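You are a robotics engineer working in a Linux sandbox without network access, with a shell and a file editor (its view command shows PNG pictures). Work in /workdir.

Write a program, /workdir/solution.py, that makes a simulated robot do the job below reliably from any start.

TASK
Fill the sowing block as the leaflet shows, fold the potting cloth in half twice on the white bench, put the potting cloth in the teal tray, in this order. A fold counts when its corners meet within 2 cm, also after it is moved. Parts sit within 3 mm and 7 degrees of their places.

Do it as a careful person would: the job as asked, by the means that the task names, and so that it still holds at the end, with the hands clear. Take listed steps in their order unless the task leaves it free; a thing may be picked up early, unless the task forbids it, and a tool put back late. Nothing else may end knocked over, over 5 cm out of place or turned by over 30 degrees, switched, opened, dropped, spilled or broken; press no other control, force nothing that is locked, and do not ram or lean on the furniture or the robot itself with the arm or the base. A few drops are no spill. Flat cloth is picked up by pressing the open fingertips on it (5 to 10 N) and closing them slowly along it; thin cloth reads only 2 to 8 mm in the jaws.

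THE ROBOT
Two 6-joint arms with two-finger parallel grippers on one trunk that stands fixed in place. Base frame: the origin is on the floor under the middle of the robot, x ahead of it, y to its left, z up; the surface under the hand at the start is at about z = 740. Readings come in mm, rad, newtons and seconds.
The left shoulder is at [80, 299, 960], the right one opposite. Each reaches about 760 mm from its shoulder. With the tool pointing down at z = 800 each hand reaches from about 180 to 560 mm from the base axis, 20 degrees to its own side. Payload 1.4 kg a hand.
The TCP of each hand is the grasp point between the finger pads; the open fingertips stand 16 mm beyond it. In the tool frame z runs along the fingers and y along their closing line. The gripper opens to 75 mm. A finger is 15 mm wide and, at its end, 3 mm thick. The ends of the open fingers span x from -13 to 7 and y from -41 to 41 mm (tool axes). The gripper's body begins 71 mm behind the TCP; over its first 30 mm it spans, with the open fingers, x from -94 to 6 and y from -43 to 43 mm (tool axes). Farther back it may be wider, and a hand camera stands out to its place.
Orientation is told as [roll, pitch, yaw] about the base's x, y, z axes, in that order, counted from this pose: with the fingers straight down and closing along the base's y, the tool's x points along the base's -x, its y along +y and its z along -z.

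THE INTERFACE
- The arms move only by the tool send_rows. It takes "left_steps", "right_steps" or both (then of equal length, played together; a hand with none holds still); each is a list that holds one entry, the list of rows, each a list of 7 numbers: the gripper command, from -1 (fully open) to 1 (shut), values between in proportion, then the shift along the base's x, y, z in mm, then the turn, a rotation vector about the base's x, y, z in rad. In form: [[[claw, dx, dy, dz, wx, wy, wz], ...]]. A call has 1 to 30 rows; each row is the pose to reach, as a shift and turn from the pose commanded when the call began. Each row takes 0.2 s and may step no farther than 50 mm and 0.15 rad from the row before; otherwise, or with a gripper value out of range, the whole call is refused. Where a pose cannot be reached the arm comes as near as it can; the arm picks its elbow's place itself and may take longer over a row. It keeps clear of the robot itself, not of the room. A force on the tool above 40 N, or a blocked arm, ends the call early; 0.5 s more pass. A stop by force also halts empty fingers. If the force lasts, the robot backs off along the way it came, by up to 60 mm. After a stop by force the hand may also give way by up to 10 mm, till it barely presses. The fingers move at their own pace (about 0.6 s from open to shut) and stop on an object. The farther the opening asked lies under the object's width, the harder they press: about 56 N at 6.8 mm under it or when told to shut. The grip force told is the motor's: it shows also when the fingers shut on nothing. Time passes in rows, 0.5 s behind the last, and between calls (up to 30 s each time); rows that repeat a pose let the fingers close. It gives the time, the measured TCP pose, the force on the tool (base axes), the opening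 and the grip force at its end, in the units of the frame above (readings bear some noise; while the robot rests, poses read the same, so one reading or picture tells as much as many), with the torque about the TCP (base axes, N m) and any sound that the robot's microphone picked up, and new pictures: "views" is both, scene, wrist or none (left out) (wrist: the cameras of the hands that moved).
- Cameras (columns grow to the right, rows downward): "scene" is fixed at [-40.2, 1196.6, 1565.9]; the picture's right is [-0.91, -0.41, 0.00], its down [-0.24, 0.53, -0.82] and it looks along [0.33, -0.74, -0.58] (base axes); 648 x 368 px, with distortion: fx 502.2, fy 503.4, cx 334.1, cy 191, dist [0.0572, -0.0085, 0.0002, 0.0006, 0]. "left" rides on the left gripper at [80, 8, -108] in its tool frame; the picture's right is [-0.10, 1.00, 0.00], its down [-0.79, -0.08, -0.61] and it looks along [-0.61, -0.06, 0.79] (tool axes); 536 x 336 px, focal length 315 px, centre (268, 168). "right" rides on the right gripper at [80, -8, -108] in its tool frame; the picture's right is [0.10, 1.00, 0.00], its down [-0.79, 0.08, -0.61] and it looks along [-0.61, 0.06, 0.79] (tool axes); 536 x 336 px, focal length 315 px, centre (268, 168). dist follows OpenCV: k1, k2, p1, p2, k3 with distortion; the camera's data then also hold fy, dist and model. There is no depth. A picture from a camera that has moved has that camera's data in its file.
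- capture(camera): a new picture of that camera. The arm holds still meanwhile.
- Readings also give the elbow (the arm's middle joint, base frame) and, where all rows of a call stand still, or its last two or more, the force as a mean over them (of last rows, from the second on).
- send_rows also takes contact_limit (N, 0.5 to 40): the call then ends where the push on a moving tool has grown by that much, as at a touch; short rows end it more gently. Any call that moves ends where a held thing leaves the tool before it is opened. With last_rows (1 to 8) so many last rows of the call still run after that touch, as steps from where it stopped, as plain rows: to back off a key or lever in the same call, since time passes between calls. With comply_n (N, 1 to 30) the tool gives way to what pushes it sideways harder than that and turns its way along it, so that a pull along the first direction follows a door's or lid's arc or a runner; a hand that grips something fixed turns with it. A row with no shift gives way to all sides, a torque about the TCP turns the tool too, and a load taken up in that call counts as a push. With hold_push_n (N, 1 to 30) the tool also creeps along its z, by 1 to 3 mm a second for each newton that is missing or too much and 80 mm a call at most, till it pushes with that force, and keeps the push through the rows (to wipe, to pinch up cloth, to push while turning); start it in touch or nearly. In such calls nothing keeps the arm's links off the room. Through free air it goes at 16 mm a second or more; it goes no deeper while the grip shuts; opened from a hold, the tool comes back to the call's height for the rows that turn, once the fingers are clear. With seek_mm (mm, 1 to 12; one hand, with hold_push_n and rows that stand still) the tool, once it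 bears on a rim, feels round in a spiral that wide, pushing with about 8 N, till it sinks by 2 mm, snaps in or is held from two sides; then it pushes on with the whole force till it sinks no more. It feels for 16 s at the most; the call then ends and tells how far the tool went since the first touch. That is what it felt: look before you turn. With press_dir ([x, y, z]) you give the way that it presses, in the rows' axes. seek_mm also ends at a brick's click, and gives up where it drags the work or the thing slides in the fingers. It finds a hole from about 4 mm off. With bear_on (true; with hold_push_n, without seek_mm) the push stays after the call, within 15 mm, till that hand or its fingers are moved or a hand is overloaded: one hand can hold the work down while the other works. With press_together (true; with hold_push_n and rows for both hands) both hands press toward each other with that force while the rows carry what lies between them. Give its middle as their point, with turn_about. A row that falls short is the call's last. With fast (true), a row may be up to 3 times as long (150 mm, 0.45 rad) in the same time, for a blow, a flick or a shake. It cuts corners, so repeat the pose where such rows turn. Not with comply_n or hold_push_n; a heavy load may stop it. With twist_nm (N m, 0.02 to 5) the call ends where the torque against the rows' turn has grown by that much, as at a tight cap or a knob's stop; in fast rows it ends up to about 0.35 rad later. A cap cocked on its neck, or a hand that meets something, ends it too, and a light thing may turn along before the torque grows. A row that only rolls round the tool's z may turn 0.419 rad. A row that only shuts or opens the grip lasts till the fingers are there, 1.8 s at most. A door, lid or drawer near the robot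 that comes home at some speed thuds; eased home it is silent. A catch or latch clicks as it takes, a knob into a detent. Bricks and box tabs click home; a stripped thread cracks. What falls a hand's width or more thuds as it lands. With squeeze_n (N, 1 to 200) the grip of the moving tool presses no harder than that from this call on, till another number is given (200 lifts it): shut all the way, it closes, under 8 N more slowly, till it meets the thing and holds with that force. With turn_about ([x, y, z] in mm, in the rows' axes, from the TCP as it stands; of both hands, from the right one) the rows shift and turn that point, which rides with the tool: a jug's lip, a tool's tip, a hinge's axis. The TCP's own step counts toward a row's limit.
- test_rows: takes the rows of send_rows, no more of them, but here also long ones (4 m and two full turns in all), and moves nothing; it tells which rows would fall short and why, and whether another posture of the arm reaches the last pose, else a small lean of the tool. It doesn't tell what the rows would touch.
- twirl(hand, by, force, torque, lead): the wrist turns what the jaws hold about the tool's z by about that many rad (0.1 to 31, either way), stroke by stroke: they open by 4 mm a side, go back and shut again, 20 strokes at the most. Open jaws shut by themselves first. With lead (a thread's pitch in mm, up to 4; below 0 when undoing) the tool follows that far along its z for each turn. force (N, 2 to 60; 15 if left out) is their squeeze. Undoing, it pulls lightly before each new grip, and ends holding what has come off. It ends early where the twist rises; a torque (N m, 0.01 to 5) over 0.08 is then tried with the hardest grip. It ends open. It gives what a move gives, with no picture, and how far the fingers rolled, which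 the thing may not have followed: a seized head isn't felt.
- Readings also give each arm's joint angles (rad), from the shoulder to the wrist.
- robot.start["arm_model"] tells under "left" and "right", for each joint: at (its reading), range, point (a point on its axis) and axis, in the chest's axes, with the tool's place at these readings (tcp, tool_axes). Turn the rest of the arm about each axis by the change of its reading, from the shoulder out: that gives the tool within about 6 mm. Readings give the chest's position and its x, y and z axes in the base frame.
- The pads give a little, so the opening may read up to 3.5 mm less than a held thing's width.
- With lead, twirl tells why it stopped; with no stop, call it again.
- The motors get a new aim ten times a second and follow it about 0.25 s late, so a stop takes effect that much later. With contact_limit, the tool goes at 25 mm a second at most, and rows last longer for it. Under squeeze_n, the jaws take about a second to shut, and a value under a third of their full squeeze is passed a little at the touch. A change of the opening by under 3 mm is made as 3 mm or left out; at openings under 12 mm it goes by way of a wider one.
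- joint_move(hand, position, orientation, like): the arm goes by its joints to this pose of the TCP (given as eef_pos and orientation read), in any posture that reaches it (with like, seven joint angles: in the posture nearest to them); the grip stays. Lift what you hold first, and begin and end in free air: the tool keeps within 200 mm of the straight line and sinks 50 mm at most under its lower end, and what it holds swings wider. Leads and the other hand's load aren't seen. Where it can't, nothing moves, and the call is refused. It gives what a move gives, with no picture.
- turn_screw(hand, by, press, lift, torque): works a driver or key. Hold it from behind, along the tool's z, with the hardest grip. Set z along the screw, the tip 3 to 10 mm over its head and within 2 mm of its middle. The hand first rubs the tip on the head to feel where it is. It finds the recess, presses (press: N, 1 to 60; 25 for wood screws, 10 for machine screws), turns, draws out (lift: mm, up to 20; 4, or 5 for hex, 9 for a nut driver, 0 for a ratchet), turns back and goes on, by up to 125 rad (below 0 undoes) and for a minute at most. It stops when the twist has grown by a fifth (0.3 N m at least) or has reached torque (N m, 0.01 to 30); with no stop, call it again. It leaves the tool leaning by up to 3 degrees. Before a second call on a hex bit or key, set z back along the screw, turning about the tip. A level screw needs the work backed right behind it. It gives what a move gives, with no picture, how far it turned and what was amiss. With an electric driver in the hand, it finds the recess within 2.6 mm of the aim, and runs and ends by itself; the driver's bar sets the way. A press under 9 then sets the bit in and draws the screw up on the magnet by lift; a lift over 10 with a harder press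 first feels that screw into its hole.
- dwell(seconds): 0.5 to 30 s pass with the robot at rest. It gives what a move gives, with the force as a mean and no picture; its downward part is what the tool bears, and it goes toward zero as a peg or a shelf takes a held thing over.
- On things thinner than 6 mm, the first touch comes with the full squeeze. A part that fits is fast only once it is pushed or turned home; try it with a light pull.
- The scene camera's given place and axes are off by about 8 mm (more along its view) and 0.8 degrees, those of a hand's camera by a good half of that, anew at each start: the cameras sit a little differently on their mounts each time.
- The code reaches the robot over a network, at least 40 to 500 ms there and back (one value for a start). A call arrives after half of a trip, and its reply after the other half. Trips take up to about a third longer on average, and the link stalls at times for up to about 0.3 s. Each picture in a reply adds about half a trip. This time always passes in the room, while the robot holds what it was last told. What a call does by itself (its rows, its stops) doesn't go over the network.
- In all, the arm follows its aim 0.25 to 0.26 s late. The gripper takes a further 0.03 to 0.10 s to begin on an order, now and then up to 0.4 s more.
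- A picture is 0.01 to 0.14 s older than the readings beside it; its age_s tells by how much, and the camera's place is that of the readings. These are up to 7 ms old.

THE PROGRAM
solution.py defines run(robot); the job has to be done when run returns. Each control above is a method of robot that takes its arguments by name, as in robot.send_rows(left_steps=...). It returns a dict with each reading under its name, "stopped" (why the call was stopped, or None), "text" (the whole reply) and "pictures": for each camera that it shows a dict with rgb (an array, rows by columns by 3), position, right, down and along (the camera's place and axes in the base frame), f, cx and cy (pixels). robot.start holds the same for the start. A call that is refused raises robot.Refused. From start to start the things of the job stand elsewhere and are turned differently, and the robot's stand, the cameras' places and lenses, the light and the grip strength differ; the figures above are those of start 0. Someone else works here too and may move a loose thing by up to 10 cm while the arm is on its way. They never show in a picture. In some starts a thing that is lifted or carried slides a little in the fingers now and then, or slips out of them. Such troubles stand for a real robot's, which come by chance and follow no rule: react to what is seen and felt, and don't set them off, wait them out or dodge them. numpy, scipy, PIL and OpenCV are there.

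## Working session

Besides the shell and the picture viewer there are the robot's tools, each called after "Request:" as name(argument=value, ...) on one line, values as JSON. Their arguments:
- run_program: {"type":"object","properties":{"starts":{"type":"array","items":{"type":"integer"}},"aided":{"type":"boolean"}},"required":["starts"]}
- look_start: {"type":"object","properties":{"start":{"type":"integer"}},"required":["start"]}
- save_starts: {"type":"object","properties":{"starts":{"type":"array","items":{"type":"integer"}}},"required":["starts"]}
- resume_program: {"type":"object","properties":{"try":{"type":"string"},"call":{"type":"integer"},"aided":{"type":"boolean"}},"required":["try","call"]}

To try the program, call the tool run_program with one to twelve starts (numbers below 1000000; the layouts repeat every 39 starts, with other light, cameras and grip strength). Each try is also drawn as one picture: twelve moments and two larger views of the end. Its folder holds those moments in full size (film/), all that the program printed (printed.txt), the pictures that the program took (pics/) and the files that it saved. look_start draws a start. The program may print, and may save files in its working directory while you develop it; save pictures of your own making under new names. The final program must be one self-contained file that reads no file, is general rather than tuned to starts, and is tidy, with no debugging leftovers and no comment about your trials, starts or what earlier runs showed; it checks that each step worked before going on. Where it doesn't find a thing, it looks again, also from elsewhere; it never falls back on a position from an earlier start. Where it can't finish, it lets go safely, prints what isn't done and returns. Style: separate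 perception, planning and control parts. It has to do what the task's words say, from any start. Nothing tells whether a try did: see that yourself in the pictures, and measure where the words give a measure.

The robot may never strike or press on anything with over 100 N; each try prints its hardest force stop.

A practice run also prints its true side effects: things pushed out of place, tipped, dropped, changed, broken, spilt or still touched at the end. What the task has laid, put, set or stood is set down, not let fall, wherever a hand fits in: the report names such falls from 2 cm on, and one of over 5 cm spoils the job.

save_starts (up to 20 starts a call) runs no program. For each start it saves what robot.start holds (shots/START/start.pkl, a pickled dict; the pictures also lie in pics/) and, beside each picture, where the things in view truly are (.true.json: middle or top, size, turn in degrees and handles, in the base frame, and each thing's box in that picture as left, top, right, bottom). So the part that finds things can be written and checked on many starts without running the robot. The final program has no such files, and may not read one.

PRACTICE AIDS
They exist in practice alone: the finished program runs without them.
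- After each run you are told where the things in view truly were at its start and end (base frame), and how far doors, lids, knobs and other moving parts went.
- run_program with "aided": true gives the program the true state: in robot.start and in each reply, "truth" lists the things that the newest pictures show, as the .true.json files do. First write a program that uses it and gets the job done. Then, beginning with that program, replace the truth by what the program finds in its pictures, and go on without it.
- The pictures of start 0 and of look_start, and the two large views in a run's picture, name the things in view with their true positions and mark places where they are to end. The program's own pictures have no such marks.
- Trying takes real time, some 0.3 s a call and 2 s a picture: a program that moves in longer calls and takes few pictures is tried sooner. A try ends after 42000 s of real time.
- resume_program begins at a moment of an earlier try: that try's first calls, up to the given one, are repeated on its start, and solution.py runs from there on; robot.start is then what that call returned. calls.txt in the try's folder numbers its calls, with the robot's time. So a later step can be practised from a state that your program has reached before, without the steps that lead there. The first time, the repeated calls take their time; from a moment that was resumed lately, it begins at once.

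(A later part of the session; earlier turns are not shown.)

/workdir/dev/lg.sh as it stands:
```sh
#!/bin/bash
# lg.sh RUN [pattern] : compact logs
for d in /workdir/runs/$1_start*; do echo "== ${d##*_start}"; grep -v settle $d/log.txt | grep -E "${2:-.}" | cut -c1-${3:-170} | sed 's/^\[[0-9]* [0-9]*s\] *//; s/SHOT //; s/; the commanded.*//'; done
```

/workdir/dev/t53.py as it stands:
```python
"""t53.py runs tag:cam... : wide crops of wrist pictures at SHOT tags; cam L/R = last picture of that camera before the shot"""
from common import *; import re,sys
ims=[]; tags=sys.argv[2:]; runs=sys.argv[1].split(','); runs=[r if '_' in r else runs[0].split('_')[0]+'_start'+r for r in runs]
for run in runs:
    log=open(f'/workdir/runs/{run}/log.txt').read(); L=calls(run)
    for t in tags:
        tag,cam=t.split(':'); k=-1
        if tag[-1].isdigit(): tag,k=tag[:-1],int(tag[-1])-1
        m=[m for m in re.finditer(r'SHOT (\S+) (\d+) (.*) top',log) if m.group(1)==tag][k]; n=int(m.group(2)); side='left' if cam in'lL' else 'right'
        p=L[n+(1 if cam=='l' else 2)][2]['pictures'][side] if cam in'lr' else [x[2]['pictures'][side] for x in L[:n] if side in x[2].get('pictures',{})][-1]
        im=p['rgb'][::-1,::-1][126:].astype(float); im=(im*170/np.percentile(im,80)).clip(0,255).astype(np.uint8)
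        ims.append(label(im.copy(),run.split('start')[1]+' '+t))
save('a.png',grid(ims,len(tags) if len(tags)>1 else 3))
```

Request:
run_program(starts=[16,55,94,133,172,211,250,11,12,13], aided=true)

```text
start 16: the program ran to its end; ended at 260 s after 173 calls; force stops 0; side effects: none; picture: runs/054_start16/film.png
truly, at the start (base frame, mm): sowing block middle [499.0, 247.0, 754.0], turned -96.0 degrees; red seed tube middle [197.0, 170.0, 769.0], turned -68.0 degrees; yellow seed tube middle [308.0, 392.0, 769.0], turned 50.0 degrees; blue seed tube middle [356.0, 390.0, 769.0], turned -172.0 degrees; green seed tube middle [210.0, 452.0, 769.0], turned -107.0 degrees; purple seed tube middle [184.0, 294.0, 769.0], turned -54.0 degrees; soil tamper middle [307.0, 143.0, 775.0], turned 129.0 degrees; dust blower middle [359.0, 301.0, 782.0], turned -43.0 degrees; leaf brush middle [221.0, 356.0, 781.0], turned 102.0 degrees; dropper bottle middle [277.0, 293.0, 780.0], turned -9.0 degrees; seedling dibber middle [312.0, 219.0, 784.0], turned -116.0 degrees; potting cloth middle [379.0, -95.0, 741.0], its own corners [[187.0, 54.0, 742.0], [221.0, -268.0, 741.0], [562.0, -238.0, 741.0], [528.0, 84.0, 741.0]], 100% lying open; white bench top [498.0, -50.0, 740.0], turned -90.0 degrees; teal tray top [497.0, -458.0, 744.0], turned -101.0 degrees
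truly, at the end (base frame, mm): sowing block middle [499.0, 247.0, 754.0], turned -96.0 degrees; red seed tube middle [197.0, 170.0, 769.0], turned -68.0 degrees; yellow seed tube middle [308.0, 392.0, 769.0], turned 50.0 degrees; blue seed tube middle [356.0, 390.0, 769.0], turned -172.0 degrees; green seed tube middle [210.0, 452.0, 769.0], turned -107.0 degrees; purple seed tube middle [184.0, 294.0, 769.0], turned -54.0 degrees; soil tamper middle [307.0, 143.0, 775.0], turned 129.0 degrees; dust blower middle [359.0, 301.0, 782.0], turned -43.0 degrees; leaf brush middle [221.0, 356.0, 781.0], turned 102.0 degrees; dropper bottle middle [277.0, 293.0, 780.0], turned -9.0 degrees; seedling dibber middle [312.0, 219.0, 784.0], turned -116.0 degrees; potting cloth middle [400.0, -83.0, 745.0], its own corners [[458.0, 2.0, 758.0], [482.0, -2.0, 741.0], [483.0, 2.0, 743.0], [461.0, -4.0, 758.0]], 28% lying open; white bench top [498.0, -50.0, 740.0], turned -90.0 degrees; teal tray top [497.0, -458.0, 744.0], turned -101.0 degrees; sowing leaflet middle [720.0, 210.0, 873.0], turned -87.0 degrees

start 55: the program ran to its end; ended at 270 s after 172 calls; force stops 0; side effects: none; picture: runs/054_start55/film.png
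truly, at the start (base frame, mm): sowing block middle [499.0, 247.0, 754.0], turned -96.0 degrees; red seed tube middle [197.0, 170.0, 769.0], turned -68.0 degrees; yellow seed tube middle [308.0, 392.0, 769.0], turned 50.0 degrees; blue seed tube middle [356.0, 390.0, 769.0], turned -172.0 degrees; green seed tube middle [210.0, 452.0, 769.0], turned -107.0 degrees; purple seed tube middle [184.0, 294.0, 769.0], turned -54.0 degrees; soil tamper middle [307.0, 143.0, 775.0], turned 129.0 degrees; dust blower middle [359.0, 301.0, 782.0], turned -43.0 degrees; leaf brush middle [221.0, 356.0, 781.0], turned 102.0 degrees; dropper bottle middle [277.0, 293.0, 780.0], turned -9.0 degrees; seedling dibber middle [312.0, 219.0, 784.0], turned -116.0 degrees; potting cloth middle [379.0, -95.0, 741.0], its own corners [[187.0, 54.0, 742.0], [221.0, -268.0, 741.0], [562.0, -238.0, 741.0], [528.0, 84.0, 741.0]], 100% lying open; white bench top [498.0, -50.0, 740.0], turned -90.0 degrees; sowing leaflet middle [720.0, 210.0, 873.0], turned -87.0 degrees
truly, at the end (base frame, mm): sowing block middle [499.0, 247.0, 754.0], turned -96.0 degrees; yellow seed tube middle [308.0, 392.0, 769.0], turned 50.0 degrees; blue seed tube middle [356.0, 390.0, 769.0], turned -172.0 degrees; green seed tube middle [210.0, 452.0, 769.0], turned -107.0 degrees; purple seed tube middle [184.0, 294.0, 769.0], turned -54.0 degrees; soil tamper middle [307.0, 143.0, 775.0], turned 129.0 degrees; dust blower middle [359.0, 301.0, 782.0], turned -43.0 degrees; leaf brush middle [221.0, 356.0, 781.0], turned 102.0 degrees; dropper bottle middle [277.0, 293.0, 780.0], turned -9.0 degrees; seedling dibber middle [312.0, 219.0, 784.0], turned -116.0 degrees; potting cloth middle [399.0, -96.0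, 745.0], its own corners [[459.0, -16.0, 761.0], [480.0, -16.0, 741.0], [483.0, -16.0, 743.0], [474.0, -21.0, 746.0]], 27% lying open; white bench top [498.0, -50.0, 740.0], turned -90.0 degrees; teal tray top [497.0, -458.0, 744.0], turned -101.0 degrees; sowing leaflet middle [720.0, 210.0, 873.0], turned -87.0 degrees

start 94: the program ran to its end; ended at 251 s after 171 calls; force stops 0; side effects: none; picture: runs/054_start94/film.png
truly, at the start (base frame, mm): sowing block middle [499.0, 247.0, 754.0], turned -96.0 degrees; red seed tube middle [197.0, 170.0, 769.0], turned -68.0 degrees; yellow seed tube middle [308.0, 392.0, 769.0], turned 50.0 degrees; blue seed tube middle [356.0, 390.0, 769.0], turned -172.0 degrees; green seed tube middle [210.0, 452.0, 769.0], turned -107.0 degrees; purple seed tube middle [184.0, 294.0, 769.0], turned -54.0 degrees; soil tamper middle [307.0, 143.0, 775.0], turned 129.0 degrees; dust blower middle [359.0, 301.0, 782.0], turned -43.0 degrees; leaf brush middle [221.0, 356.0, 781.0], turned 102.0 degrees; dropper bottle middle [277.0, 293.0, 780.0], turned -9.0 degrees; seedling dibber middle [312.0, 219.0, 784.0], turned -116.0 degrees; potting cloth middle [379.0, -95.0, 741.0], its own corners [[187.0, 54.0, 742.0], [221.0, -268.0, 741.0], [562.0, -238.0, 741.0], [528.0, 84.0, 741.0]], 100% lying open; white bench top [498.0, -50.0, 740.0], turned -90.0 degrees
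truly, at the end (base frame, mm): sowing block middle [499.0, 247.0, 754.0], turned -96.0 degrees; red seed tube middle [197.0, 170.0, 769.0], turned -68.0 degrees; yellow seed tube middle [308.0, 392.0, 769.0], turned 50.0 degrees; green seed tube middle [210.0, 452.0, 769.0], turned -107.0 degrees; purple seed tube middle [184.0, 294.0, 769.0], turned -54.0 degrees; soil tamper middle [307.0, 143.0, 775.0], turned 129.0 degrees; dust blower middle [359.0, 301.0, 782.0], turned -43.0 degrees; leaf brush middle [221.0, 356.0, 781.0], turned 102.0 degrees; dropper bottle middle [277.0, 293.0, 780.0], turned -9.0 degrees; seedling dibber middle [312.0, 219.0, 784.0], turned -116.0 degrees; potting cloth middle [377.0, -116.0, 746.0], its own corners [[440.0, -45.0, 760.0], [462.0, -39.0, 741.0], [462.0, -38.0, 743.0], [447.0, -48.0, 761.0]], 27% lying open; white bench top [498.0, -50.0, 740.0], turned -90.0 degrees; sowing leaflet middle [720.0, 210.0, 873.0], turned -87.0 degrees

start 133: the program ran to its end; ended at 327 s after 176 calls; force stops 0; side effects: none; picture: runs/054_start133/film.png
truly, at the start (base frame, mm): sowing block middle [499.0, 247.0, 754.0], turned -96.0 degrees; red seed tube middle [197.0, 170.0, 769.0], turned -68.0 degrees; yellow seed tube middle [308.0, 392.0, 769.0], turned 50.0 degrees; blue seed tube middle [356.0, 390.0, 769.0], turned -172.0 degrees; green seed tube middle [210.0, 452.0, 769.0], turned -107.0 degrees; purple seed tube middle [184.0, 294.0, 769.0], turned -54.0 degrees; soil tamper middle [307.0, 143.0, 775.0], turned 129.0 degrees; dust blower middle [359.0, 301.0, 782.0], turned -43.0 degrees; leaf brush middle [221.0, 356.0, 781.0], turned 102.0 degrees; dropper bottle middle [277.0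, 293.0, 780.0], turned -9.0 degrees; seedling dibber middle [312.0, 219.0, 784.0], turned -116.0 degrees; potting cloth middle [379.0, -95.0, 741.0], its own corners [[187.0, 54.0, 742.0], [221.0, -268.0, 741.0], [562.0, -238.0, 741.0], [528.0, 84.0, 741.0]], 100% lying open; white bench top [498.0, -50.0, 740.0], turned -90.0 degrees; teal tray top [497.0, -458.0, 744.0], turned -101.0 degrees
truly, at the end (base frame, mm): sowing block middle [499.0, 247.0, 754.0], turned -96.0 degrees; yellow seed tube middle [308.0, 392.0, 769.0], turned 50.0 degrees; blue seed tube middle [356.0, 390.0, 769.0], turned -172.0 degrees; green seed tube middle [210.0, 452.0, 769.0], turned -107.0 degrees; purple seed tube middle [184.0, 294.0, 769.0], turned -54.0 degrees; soil tamper middle [307.0, 143.0, 775.0], turned 129.0 degrees; dust blower middle [359.0, 301.0, 782.0], turned -43.0 degrees; leaf brush middle [221.0, 356.0, 781.0], turned 102.0 degrees; dropper bottle middle [277.0, 293.0, 780.0], turned -9.0 degrees; seedling dibber middle [312.0, 219.0, 784.0], turned -116.0 degrees; potting cloth middle [389.0, -81.0, 745.0], its own corners [[454.0, 4.0, 758.0], [467.0, 1.0, 741.0], [473.0, 2.0, 743.0], [455.0, -7.0, 756.0]], 28% lying open; white bench top [498.0, -50.0, 740.0], turned -90.0 degrees; teal tray top [497.0, -458.0, 744.0], turned -101.0 degrees; sowing leaflet middle [720.0, 210.0, 873.0], turned -87.0 degrees

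start 172: the program ran to its end; ended at 311 s after 173 calls; force stops 0; side effects: none; picture: runs/054_start172/film.png
truly, at the start (base frame, mm): sowing block middle [499.0, 247.0, 754.0], turned -96.0 degrees; red seed tube middle [197.0, 170.0, 769.0], turned -68.0 degrees; yellow seed tube middle [308.0, 392.0, 769.0], turned 50.0 degrees; blue seed tube middle [356.0, 390.0, 769.0], turned -172.0 degrees; green seed tube middle [210.0, 452.0, 769.0], turned -107.0 degrees; purple seed tube middle [184.0, 294.0, 769.0], turned -54.0 degrees; soil tamper middle [307.0, 143.0, 775.0], turned 129.0 degrees; dust blower middle [359.0, 301.0, 782.0], turned -43.0 degrees; leaf brush middle [221.0, 356.0, 781.0], turned 102.0 degrees; dropper bottle middle [277.0, 293.0, 780.0], turned -9.0 degrees; seedling dibber middle [312.0, 219.0, 784.0], turned -116.0 degrees; potting cloth middle [379.0, -95.0, 741.0], its own corners [[187.0, 54.0, 742.0], [221.0, -268.0, 741.0], [562.0, -238.0, 741.0], [528.0, 84.0, 741.0]], 100% lying open; white bench top [498.0, -50.0, 740.0], turned -90.0 degrees; sowing leaflet middle [720.0, 210.0, 873.0], turned -87.0 degrees
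truly, at the end (base frame, mm): sowing block middle [499.0, 247.0, 754.0], turned -96.0 degrees; red seed tube middle [197.0, 170.0, 769.0], turned -68.0 degrees; yellow seed tube middle [308.0, 392.0, 769.0], turned 50.0 degrees; blue seed tube middle [356.0, 390.0, 769.0], turned -172.0 degrees; green seed tube middle [210.0, 452.0, 769.0], turned -107.0 degrees; purple seed tube middle [184.0, 294.0, 769.0], turned -54.0 degrees; soil tamper middle [307.0, 143.0, 775.0], turned 129.0 degrees; dust blower middle [359.0, 301.0, 782.0], turned -43.0 degrees; leaf brush middle [221.0, 356.0, 781.0], turned 102.0 degrees; dropper bottle middle [277.0, 293.0, 780.0], turned -9.0 degrees; seedling dibber middle [312.0, 219.0, 784.0], turned -116.0 degrees; potting cloth middle [417.0, -79.0, 745.0], its own corners [[492.0, -1.0, 755.0], [504.0, -5.0, 741.0], [507.0, -6.0, 743.0], [494.0, -10.0, 753.0]], 28% lying open; white bench top [498.0, -50.0, 740.0], turned -90.0 degrees; teal tray top [497.0, -458.0, 744.0], turned -101.0 degrees; sowing leaflet middle [720.0, 210.0, 873.0], turned -87.0 degrees

start 211: the program ran to its end; ended at 256 s after 177 calls; force stops 0; side effects: none; picture: runs/054_start211/film.png
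truly, at the start (base frame, mm): sowing block middle [499.0, 247.0, 754.0], turned -96.0 degrees; red seed tube middle [197.0, 170.0, 769.0], turned -68.0 degrees; yellow seed tube middle [308.0, 392.0, 769.0], turned 50.0 degrees; blue seed tube middle [356.0, 390.0, 769.0], turned -172.0 degrees; green seed tube middle [210.0, 452.0, 769.0], turned -107.0 degrees; purple seed tube middle [184.0, 294.0, 769.0], turned -54.0 degrees; soil tamper middle [307.0, 143.0, 775.0], turned 129.0 degrees; dust blower middle [359.0, 301.0, 782.0], turned -43.0 degrees; leaf brush middle [221.0, 356.0, 781.0], turned 102.0 degrees; dropper bottle middle [277.0, 293.0, 780.0], turned -9.0 degrees; seedling dibber middle [312.0, 219.0, 784.0], turned -116.0 degrees; potting cloth middle [379.0, -95.0, 741.0], its own corners [[187.0, 54.0, 742.0], [221.0, -268.0, 741.0], [562.0, -238.0, 741.0], [528.0, 84.0, 741.0]], 100% lying open; white bench top [498.0, -50.0, 740.0], turned -90.0 degrees
truly, at the end (base frame, mm): sowing block middle [499.0, 247.0, 754.0], turned -96.0 degrees; yellow seed tube middle [308.0, 392.0, 769.0], turned 50.0 degrees; blue seed tube middle [356.0, 390.0, 769.0], turned -172.0 degrees; green seed tube middle [210.0, 452.0, 769.0], turned -107.0 degrees; purple seed tube middle [184.0, 294.0, 769.0], turned -54.0 degrees; dust blower middle [359.0, 301.0, 782.0], turned -43.0 degrees; leaf brush middle [221.0, 356.0, 781.0], turned 102.0 degrees; dropper bottle middle [277.0, 293.0, 780.0], turned -9.0 degrees; seedling dibber middle [312.0, 219.0, 784.0], turned -116.0 degrees; potting cloth middle [405.0, -122.0, 745.0], its own corners [[480.0, -46.0, 752.0], [494.0, -56.0, 741.0], [489.0, -50.0, 742.0], [487.0, -57.0, 759.0]], 26% lying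 open; white bench top [498.0, -50.0, 740.0], turned -90.0 degrees; teal tray top [497.0, -458.0, 744.0], turned -101.0 degrees; sowing leaflet middle [720.0, 210.0, 873.0], turned -87.0 degrees

start 250: the program ran to its end; ended at 271 s after 178 calls; force stops 0; side effects: none; picture: runs/054_start250/film.png
truly, at the start (base frame, mm): sowing block middle [499.0, 247.0, 754.0], turned -96.0 degrees; red seed tube middle [197.0, 170.0, 769.0], turned -68.0 degrees; yellow seed tube middle [308.0, 392.0, 769.0], turned 50.0 degrees; blue seed tube middle [356.0, 390.0, 769.0], turned -172.0 degrees; green seed tube middle [210.0, 452.0, 769.0], turned -107.0 degrees; purple seed tube middle [184.0, 294.0, 769.0], turned -54.0 degrees; soil tamper middle [307.0, 143.0, 775.0], turned 129.0 degrees; dust blower middle [359.0, 301.0, 782.0], turned -43.0 degrees; leaf brush middle [221.0, 356.0, 781.0], turned 102.0 degrees; dropper bottle middle [277.0, 293.0, 780.0], turned -9.0 degrees; seedling dibber middle [312.0, 219.0, 784.0], turned -116.0 degrees; potting cloth middle [379.0, -95.0, 741.0], its own corners [[187.0, 54.0, 742.0], [221.0, -268.0, 741.0], [562.0, -238.0, 741.0], [528.0, 84.0, 741.0]], 100% lying open; white bench top [498.0, -50.0, 740.0], turned -90.0 degrees; sowing leaflet middle [720.0, 210.0, 873.0], turned -87.0 degrees
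truly, at the end (base frame, mm): sowing block middle [499.0, 247.0, 754.0], turned -96.0 degrees; red seed tube middle [197.0, 170.0, 769.0], turned -68.0 degrees; yellow seed tube middle [308.0, 392.0, 769.0], turned 50.0 degrees; blue seed tube middle [356.0, 390.0, 769.0], turned -172.0 degrees; green seed tube middle [210.0, 452.0, 769.0], turned -107.0 degrees; purple seed tube middle [184.0, 294.0, 769.0], turned -54.0 degrees; soil tamper middle [307.0, 143.0, 775.0], turned 129.0 degrees; dust blower middle [359.0, 301.0, 782.0], turned -43.0 degrees; leaf brush middle [221.0, 356.0, 781.0], turned 102.0 degrees; dropper bottle middle [277.0, 293.0, 780.0], turned -9.0 degrees; seedling dibber middle [312.0, 219.0, 784.0], turned -116.0 degrees; potting cloth middle [413.0, -106.0, 745.0], its own corners [[493.0, -33.0, 758.0], [496.0, -31.0, 741.0], [496.0, -30.0, 742.0], [492.0, -39.0, 755.0]], 27% lying open; white bench top [498.0, -50.0, 740.0], turned -90.0 degrees; teal tray top [497.0, -458.0, 744.0], turned -101.0 degrees; sowing leaflet middle [720.0, 210.0, 873.0], turned -87.0 degrees

start 11: the program ran to its end; ended at 305 s after 172 calls; force stops 0; side effects: none; picture: runs/054_start11/film.png
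truly, at the start (base frame, mm): sowing block middle [598.0, 337.0, 754.0], turned -72.0 degrees; red seed tube middle [437.0, 446.0, 769.0], turned 99.0 degrees; yellow seed tube middle [401.0, 359.0, 769.0], turned -3.0 degrees; blue seed tube middle [552.0, 142.0, 769.0], turned 13.0 degrees; green seed tube middle [464.0, 218.0, 769.0], turned -7.0 degrees; purple seed tube middle [344.0, 147.0, 769.0], turned 26.0 degrees; soil tamper middle [332.0, 318.0, 775.0], turned -93.0 degrees; dust blower middle [287.0, 375.0, 782.0], turned 103.0 degrees; leaf brush middle [390.0, 304.0, 781.0], turned -36.0 degrees; dropper bottle middle [473.0, 120.0, 780.0], turned 164.0 degrees; seedling dibber middle [300.0, 211.0, 784.0], turned 17.0 degrees; potting cloth middle [457.0, -96.0, 741.0], its own corners [[272.0, 62.0, 742.0], [291.0, -261.0, 741.0], [634.0, -247.0, 741.0], [614.0, 76.0, 741.0]], 100% lying open; white bench top [598.0, -50.0, 740.0], turned -90.0 degrees; teal tray top [582.0, -432.0, 744.0], turned -78.0 degrees
truly, at the end (base frame, mm): sowing block middle [598.0, 337.0, 754.0], turned -72.0 degrees; red seed tube middle [437.0, 446.0, 769.0], turned 99.0 degrees; blue seed tube middle [552.0, 142.0, 769.0], turned 13.0 degrees; dropper bottle middle [516.0, 116.0, 755.0], turned 85.0 degrees; seedling dibber middle [300.0, 211.0, 784.0], turned 17.0 degrees; potting cloth middle [416.0, -95.0, 746.0], its own corners [[451.0, -6.0, 758.0], [492.0, -9.0, 741.0], [482.0, 5.0, 741.0], [467.0, -12.0, 757.0]], 29% lying open; white bench top [598.0, -50.0, 740.0], turned -90.0 degrees; teal tray top [582.0, -432.0, 744.0], turned -78.0 degrees

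start 12: the program ran to its end; ended at 179 s after 109 calls; force stops 0; side effects: none; picture: runs/054_start12/film.png
truly, at the start (base frame, mm): sowing block middle [676.0, 299.0, 754.0], turned -73.0 degrees; red seed tube middle [481.0, 439.0, 769.0], turned 110.0 degrees; yellow seed tube middle [379.0, 232.0, 769.0], turned 161.0 degrees; blue seed tube middle [474.0, 162.0, 769.0], turned 109.0 degrees; green seed tube middle [332.0, 110.0, 769.0], turned 102.0 degrees; purple seed tube middle [336.0, 291.0, 769.0], turned 71.0 degrees; soil tamper middle [529.0, 166.0, 775.0], turned 84.0 degrees; dust blower middle [478.0, 251.0, 782.0], turned -126.0 degrees; leaf brush middle [537.0, 346.0, 781.0], turned -121.0 degrees; dropper bottle middle [431.0, 111.0, 780.0], turned -172.0 degrees; seedling dibber middle [367.0, 346.0, 784.0], turned 129.0 degrees; potting cloth middle [532.0, -103.0, 741.0], its own corners [[341.0, 47.0, 742.0], [373.0, -275.0, 741.0], [714.0, -247.0, 741.0], [682.0, 75.0, 741.0]], 100% lying open; white bench top [648.0, -50.0, 740.0], turned -90.0 degrees; teal tray top [624.0, -404.0, 744.0], turned -89.0 degrees
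truly, at the end (base frame, mm): sowing block middle [676.0, 299.0, 754.0], turned -73.0 degrees; red seed tube middle [481.0, 439.0, 769.0], turned 110.0 degrees; blue seed tube middle [474.0, 162.0, 769.0], turned 109.0 degrees; green seed tube middle [332.0, 110.0, 769.0], turned 102.0 degrees; purple seed tube middle [336.0, 291.0, 769.0], turned 71.0 degrees; soil tamper middle [529.0, 166.0, 775.0], turned 84.0 degrees; dust blower middle [478.0, 251.0, 782.0], turned -126.0 degrees; leaf brush middle [537.0, 346.0, 781.0], turned -121.0 degrees; seedling dibber middle [367.0, 346.0, 784.0], turned 129.0 degrees; potting cloth middle [532.0, -107.0, 742.0], its own corners [[370.0, -13.0, 741.0], [693.0, -36.0, 741.0], [698.0, -37.0, 743.0], [379.0, -18.0, 743.0]], 53% lying open; white bench top [648.0, -50.0, 740.0], turned -90.0 degrees; teal tray top [624.0, -404.0, 744.0], turned -89.0 degrees

start 13: the program ran to its end; ended at 407 s after 215 calls; force stops 0; side effects: none; picture: runs/054_start13/film.png
truly, at the start (base frame, mm): sowing block middle [623.0, 280.0, 754.0], turned -88.0 degrees; red seed tube middle [672.0, 474.0, 769.0], turned 107.0 degrees; yellow seed tube middle [474.0, 239.0, 769.0], turned 177.0 degrees; blue seed tube middle [526.0, 207.0, 769.0], turned 41.0 degrees; green seed tube middle [496.0, 316.0, 769.0], turned -158.0 degrees; purple seed tube middle [453.0, 480.0, 769.0], turned 36.0 degrees; soil tamper middle [341.0, 192.0, 775.0], turned -159.0 degrees; dust blower middle [434.0, 379.0, 782.0], turned -24.0 degrees; leaf brush middle [400.0, 163.0, 781.0], turned -118.0 degrees; dropper bottle middle [465.0, 160.0, 780.0], turned 138.0 degrees; seedling dibber middle [386.0, 468.0,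 784.0], turned -163.0 degrees; potting cloth middle [562.0, -51.0, 741.0], its own corners [[371.0, 99.0, 742.0], [403.0, -223.0, 741.0], [744.0, -195.0, 741.0], [712.0, 127.0, 741.0]], 100% lying open; white bench top [648.0, 0.0, 740.0], turned -90.0 degrees; teal tray top [611.0, -352.0, 744.0], turned -95.0 degrees
truly, at the end (base frame, mm): sowing block middle [623.0, 280.0, 754.0], turned -88.0 degrees; red seed tube middle [672.0, 474.0, 769.0], turned 107.0 degrees; yellow seed tube middle [474.0, 239.0, 769.0], turned 177.0 degrees; blue seed tube middle [526.0, 207.0, 769.0], turned 41.0 degrees; green seed tube middle [496.0, 316.0, 769.0], turned -158.0 degrees; purple seed tube middle [453.0, 480.0, 769.0], turned 36.0 degrees; soil tamper middle [341.0, 192.0, 775.0], turned -159.0 degrees; dust blower middle [434.0, 379.0, 782.0], turned -24.0 degrees; leaf brush middle [400.0, 163.0, 781.0], turned -118.0 degrees; dropper bottle middle [465.0, 160.0, 780.0], turned 138.0 degrees; potting cloth middle [416.0, -81.0, 745.0], its own corners [[473.0, 5.0, 761.0], [492.0, 4.0, 741.0], [494.0, 6.0, 743.0], [475.0, -8.0, 757.0]], 27% lying open; white bench top [648.0, 0.0, 740.0], turned -90.0 degrees; teal tray top [611.0, -352.0, 744.0], turned -95.0 degrees; teal tray middle [611.0, -352.0, 752.0], turned -95.0 degrees
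```

```bash
cd /workdir; dev/lg.sh 054 'RESULT (press|flat|hang|mid|open|FAIL|plan)|STOP' 150; python3 dev/t53.py 054_start16,55,172,250 beak:l pinched:l over:l push:l
```

```text
== 11
RESULT plan 0.3 0 0 29 -1 1 27 6 -28 31 0 0 15 -3 -15 16 0 -31 15 -105 
RESULT press A -5.7,-10.9,-0.5 B 48.6,1.7 | A 8.8,-9.0,-0.7 B 44.6,1.1 14,-2,0 14,-6,3 316,-3,0 320,-2,2
RESULT flat 0,0,0 6,-5,2 324,-7,0 328,-5,2 pinched 3.9 4.4 45,-4,16 45,-8,20 323,-2,0 314,12,0
RESULT hang 3.9 4.4 -1,13,-5 -1,9,-2 far 120,15,0 111,29,0
RESULT mid 121,14,0 113,29,0 laid 63,14,12 66,10,15 121,14,0 113,29,0
RESULT open 66,17,24 66,3,29 swept 88,14,17 110,10,11 130,14,0 119,27,0
== 12
RESULT plan 7.0 4 0 39 9 -31 28 10 -41 50 3 0 5 9 -22 17 -42 -33 13 -77 left[11, 2]=7.0 right[11, 2]=1.4
== 13
RESULT plan 0.3 0 0 27 0 -3 26 6 -29 30 0 0 13 -1 -6 17 1 -30 13 -89 
RESULT press A -6.0,-10.9,-2.0 B 41.3,0.3 | A 6.9,-8.9,-2.3 B 37.4,-0.3 14,-1,0 13,-8,10 314,0,0 320,-2,1
RESULT flat 0,0,0 7,-5,2 319,-4,0 325,-5,1 pinched 7.2 4.3 43,-4,16 42,-13,21 323,4,0 325,6,2
RESULT hang 7.0 4.2 1,14,-3 0,5,3 far 130,20,0 133,22,2
RESULT mid 132,20,0 136,22,2 laid 86,15,14 93,0,23 135,19,0 137,21,2
RESULT open 83,18,21 93,1,22 swept 115,21,20 117,8,16 134,19,0 136,21,2
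== 133
RESULT plan 0.6 0 0 29 2 -4 26 8 -30 31 0 0 13 -1 -8 16 0 -31 13 -110 
RESULT press A -5.1,-9.6,-0.8 B 37.2,1.7 | A 8.7,-8.4,-0.8 B 31.8,1.3 15,-1,0 10,-8,10 315,-5,0 321,-4,2
RESULT flat 0,0,0 6,-5,2 324,-10,0 328,-6,2 pinched 3.0 4.0 34,0,17 32,-8,24 318,-3,0 324,-1,2
RESULT hang 3.0 4.0 0,15,-6 -1,6,1 far 101,25,0 106,27,2
RESULT mid 103,25,0 108,27,2 laid 63,20,11 68,12,18 104,25,0 110,26,2
RESULT open 56,26,12 66,11,23 swept 92,27,17 93,16,15 105,25,0 111,26,2
== 16
RESULT plan 0.5 0 0 29 2 -5 27 7 -29 31 0 0 14 -3 -8 16 0 -30 13 -104 
RESULT press A -4.2,-10.2,-0.8 B 43.2,1.6 | A 8.5,-8.9,-1.0 B 37.5,0.8 12,-3,0 11,-6,5 316,-7,0 321,-5,2
RESULT flat 0,0,0 5,-4,2 323,-9,0 328,-7,2 pinched 4.1 4.1 39,-4,17 38,-8,22 320,-1,0 321,3,2
RESULT hang 3.8 4.1 -1,14,-4 -1,10,0 far 116,20,0 116,24,2
RESULT mid 116,20,0 116,24,2 laid 69,15,12 71,12,16 117,19,0 118,23,2
RESULT open 64,19,21 73,13,28 swept 95,22,17 99,16,17 119,19,0 120,23,2
== 172
RESULT plan 0.4 0 0 27 2 -4 26 5 -20 29 0 0 14 -2 -7 16 0 -30 14 -88 
RESULT press A 2.8,-8.1,0.1 B 40.2,2.2 | A 12.4,-8.4,-0.0 B 31.1,1.3 14,-3,-1 15,-6,5 315,-2,0 319,-2,1
RESULT flat 0,0,0 7,-4,2 323,-4,0 329,-5,1 pinched 3.8 4.2 34,-2,14 34,-7,19 324,-1,0 327,-1,2
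RESULT hang 3.8 4.2 -1,13,-7 0,8,-3 far 135,19,0 137,19,2
RESULT mid 139,19,0 142,18,2 laid 96,15,10 99,11,14 141,18,0 143,17,2
RESULT open 92,19,4 104,8,27 swept 129,20,14 132,11,12 141,17,0 144,16,2
== 211
RESULT plan 0.5 0 0 29 2 -11 27 7 -29 31 0 0 14 -1 -2 17 0 -30 13 -106 
RESULT press A 2.9,-10.4,0.7 B 45.2,2.9 | A 9.5,-9.7,1.0 B 32.4,1.8 8,-3,-1 12,-6,0 321,-9,0 322,-7,1
RESULT flat 0,0,0 5,-5,2 324,-6,0 328,-5,2 pinched 2.1 4.1 22,-6,0 39,-6,14 318,-20,0 313,-14,1
RESULT hang 2.0 4.1 -46,-81,-87 0,10,-6 far 128,-29,0 122,-23,2
RESULT mid 128,-29,0 122,-23,1 laid -11,-120,10 77,-37,9 128,-29,0 122,-23,1
RESULT open -11,-105,10 82,-49,35 swept 110,-23,27 130,-30,17 134,-29,0 129,-23,1
== 250
RESULT plan 0.4 0 0 27 1 -5 26 5 -20 30 0 0 14 -2 -8 16 -1 -30 14 -90 
STOP stopped in row 5 (left hand): the held thing left the tool
RESULT press A -4.9,-10.1,-1.5 B 37.2,1.5 | A 6.9,-9.1,-2.1 B 29.9,0.2 12,-2,0 10,-9,2 312,-1,0 316,0,2
RESULT flat 0,0,0 5,-6,2 324,-8,0 328,-5,2 pinched 4.4 3.9 32,-1,13 31,-7,16 300,8,0 301,9,2
RESULT hang 4.4 3.9 0,14,-4 0,8,-1 far 132,-11,0 131,-10,2
RESULT mid 132,-11,0 131,-10,2 laid 93,-18,15 95,-23,18 131,-11,0 130,-10,3
RESULT open 82,-15,16 86,-23,29 swept 135,-12,9 132,-18,7 132,-9,0 132,-8,1
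== 55
RESULT plan 0.5 0 0 29 4 -12 26 7 -29 31 0 0 14 -1 -3 16 0 -30 13 -109 
RESULT press A -2.2,-11.1,-1.7 B 45.9,0.3 | A 12.8,-10.5,-1.8 B 43.3,-0.3 19,-2,0 15,-5,19 320,-7,0 324,-10,0
RESULT flat 0,0,0 10,-3,2 324,-6,0 328,-7,2 pinched 3.0 4.5 41,-2,16 38,-8,46 327,-9,0 330,-10,1
RESULT hang 3.0 4.5 -1,16,-4 6,9,25 far 119,6,0 123,5,1
RESULT mid 119,6,0 123,5,1 laid 74,2,13 88,4,38 118,7,0 121,6,1
RESULT open 68,4,22 90,-2,35 swept 96,6,20 111,2,5 117,7,0 120,7,2
== 94
RESULT plan 0.7 0 0 29 2 -5 26 11 -30 33 0 0 13 -3 -7 16 0 -30 12 -124 left[11, 2]=0.7
RESULT press A -2.5,-10.6,-1.1 B 44.8,2.1 | A 5.4,-10.0,-1.0 B 34.3,1.3 10,-5,0 8,-9,2 313,-10,0 317,-9,2
RESULT flat 0,0,0 4,-6,2 323,-11,0 327,-10,2 pinched 4.8 2.2 37,-6,15 36,-10,16 315,-10,0 317,-10,2
RESULT hang 4.8 2.2 -2,13,-5 -2,9,-3 far 100,-14,0 100,-13,2
RESULT mid 100,-14,0 100,-13,2 laid 50,-23,11 53,-27,14 100,-14,0 100,-13,2
RESULT open 37,-22,11 56,-30,32 swept 79,-21,19 92,-22,13 100,-14,0 100,-13,2
```

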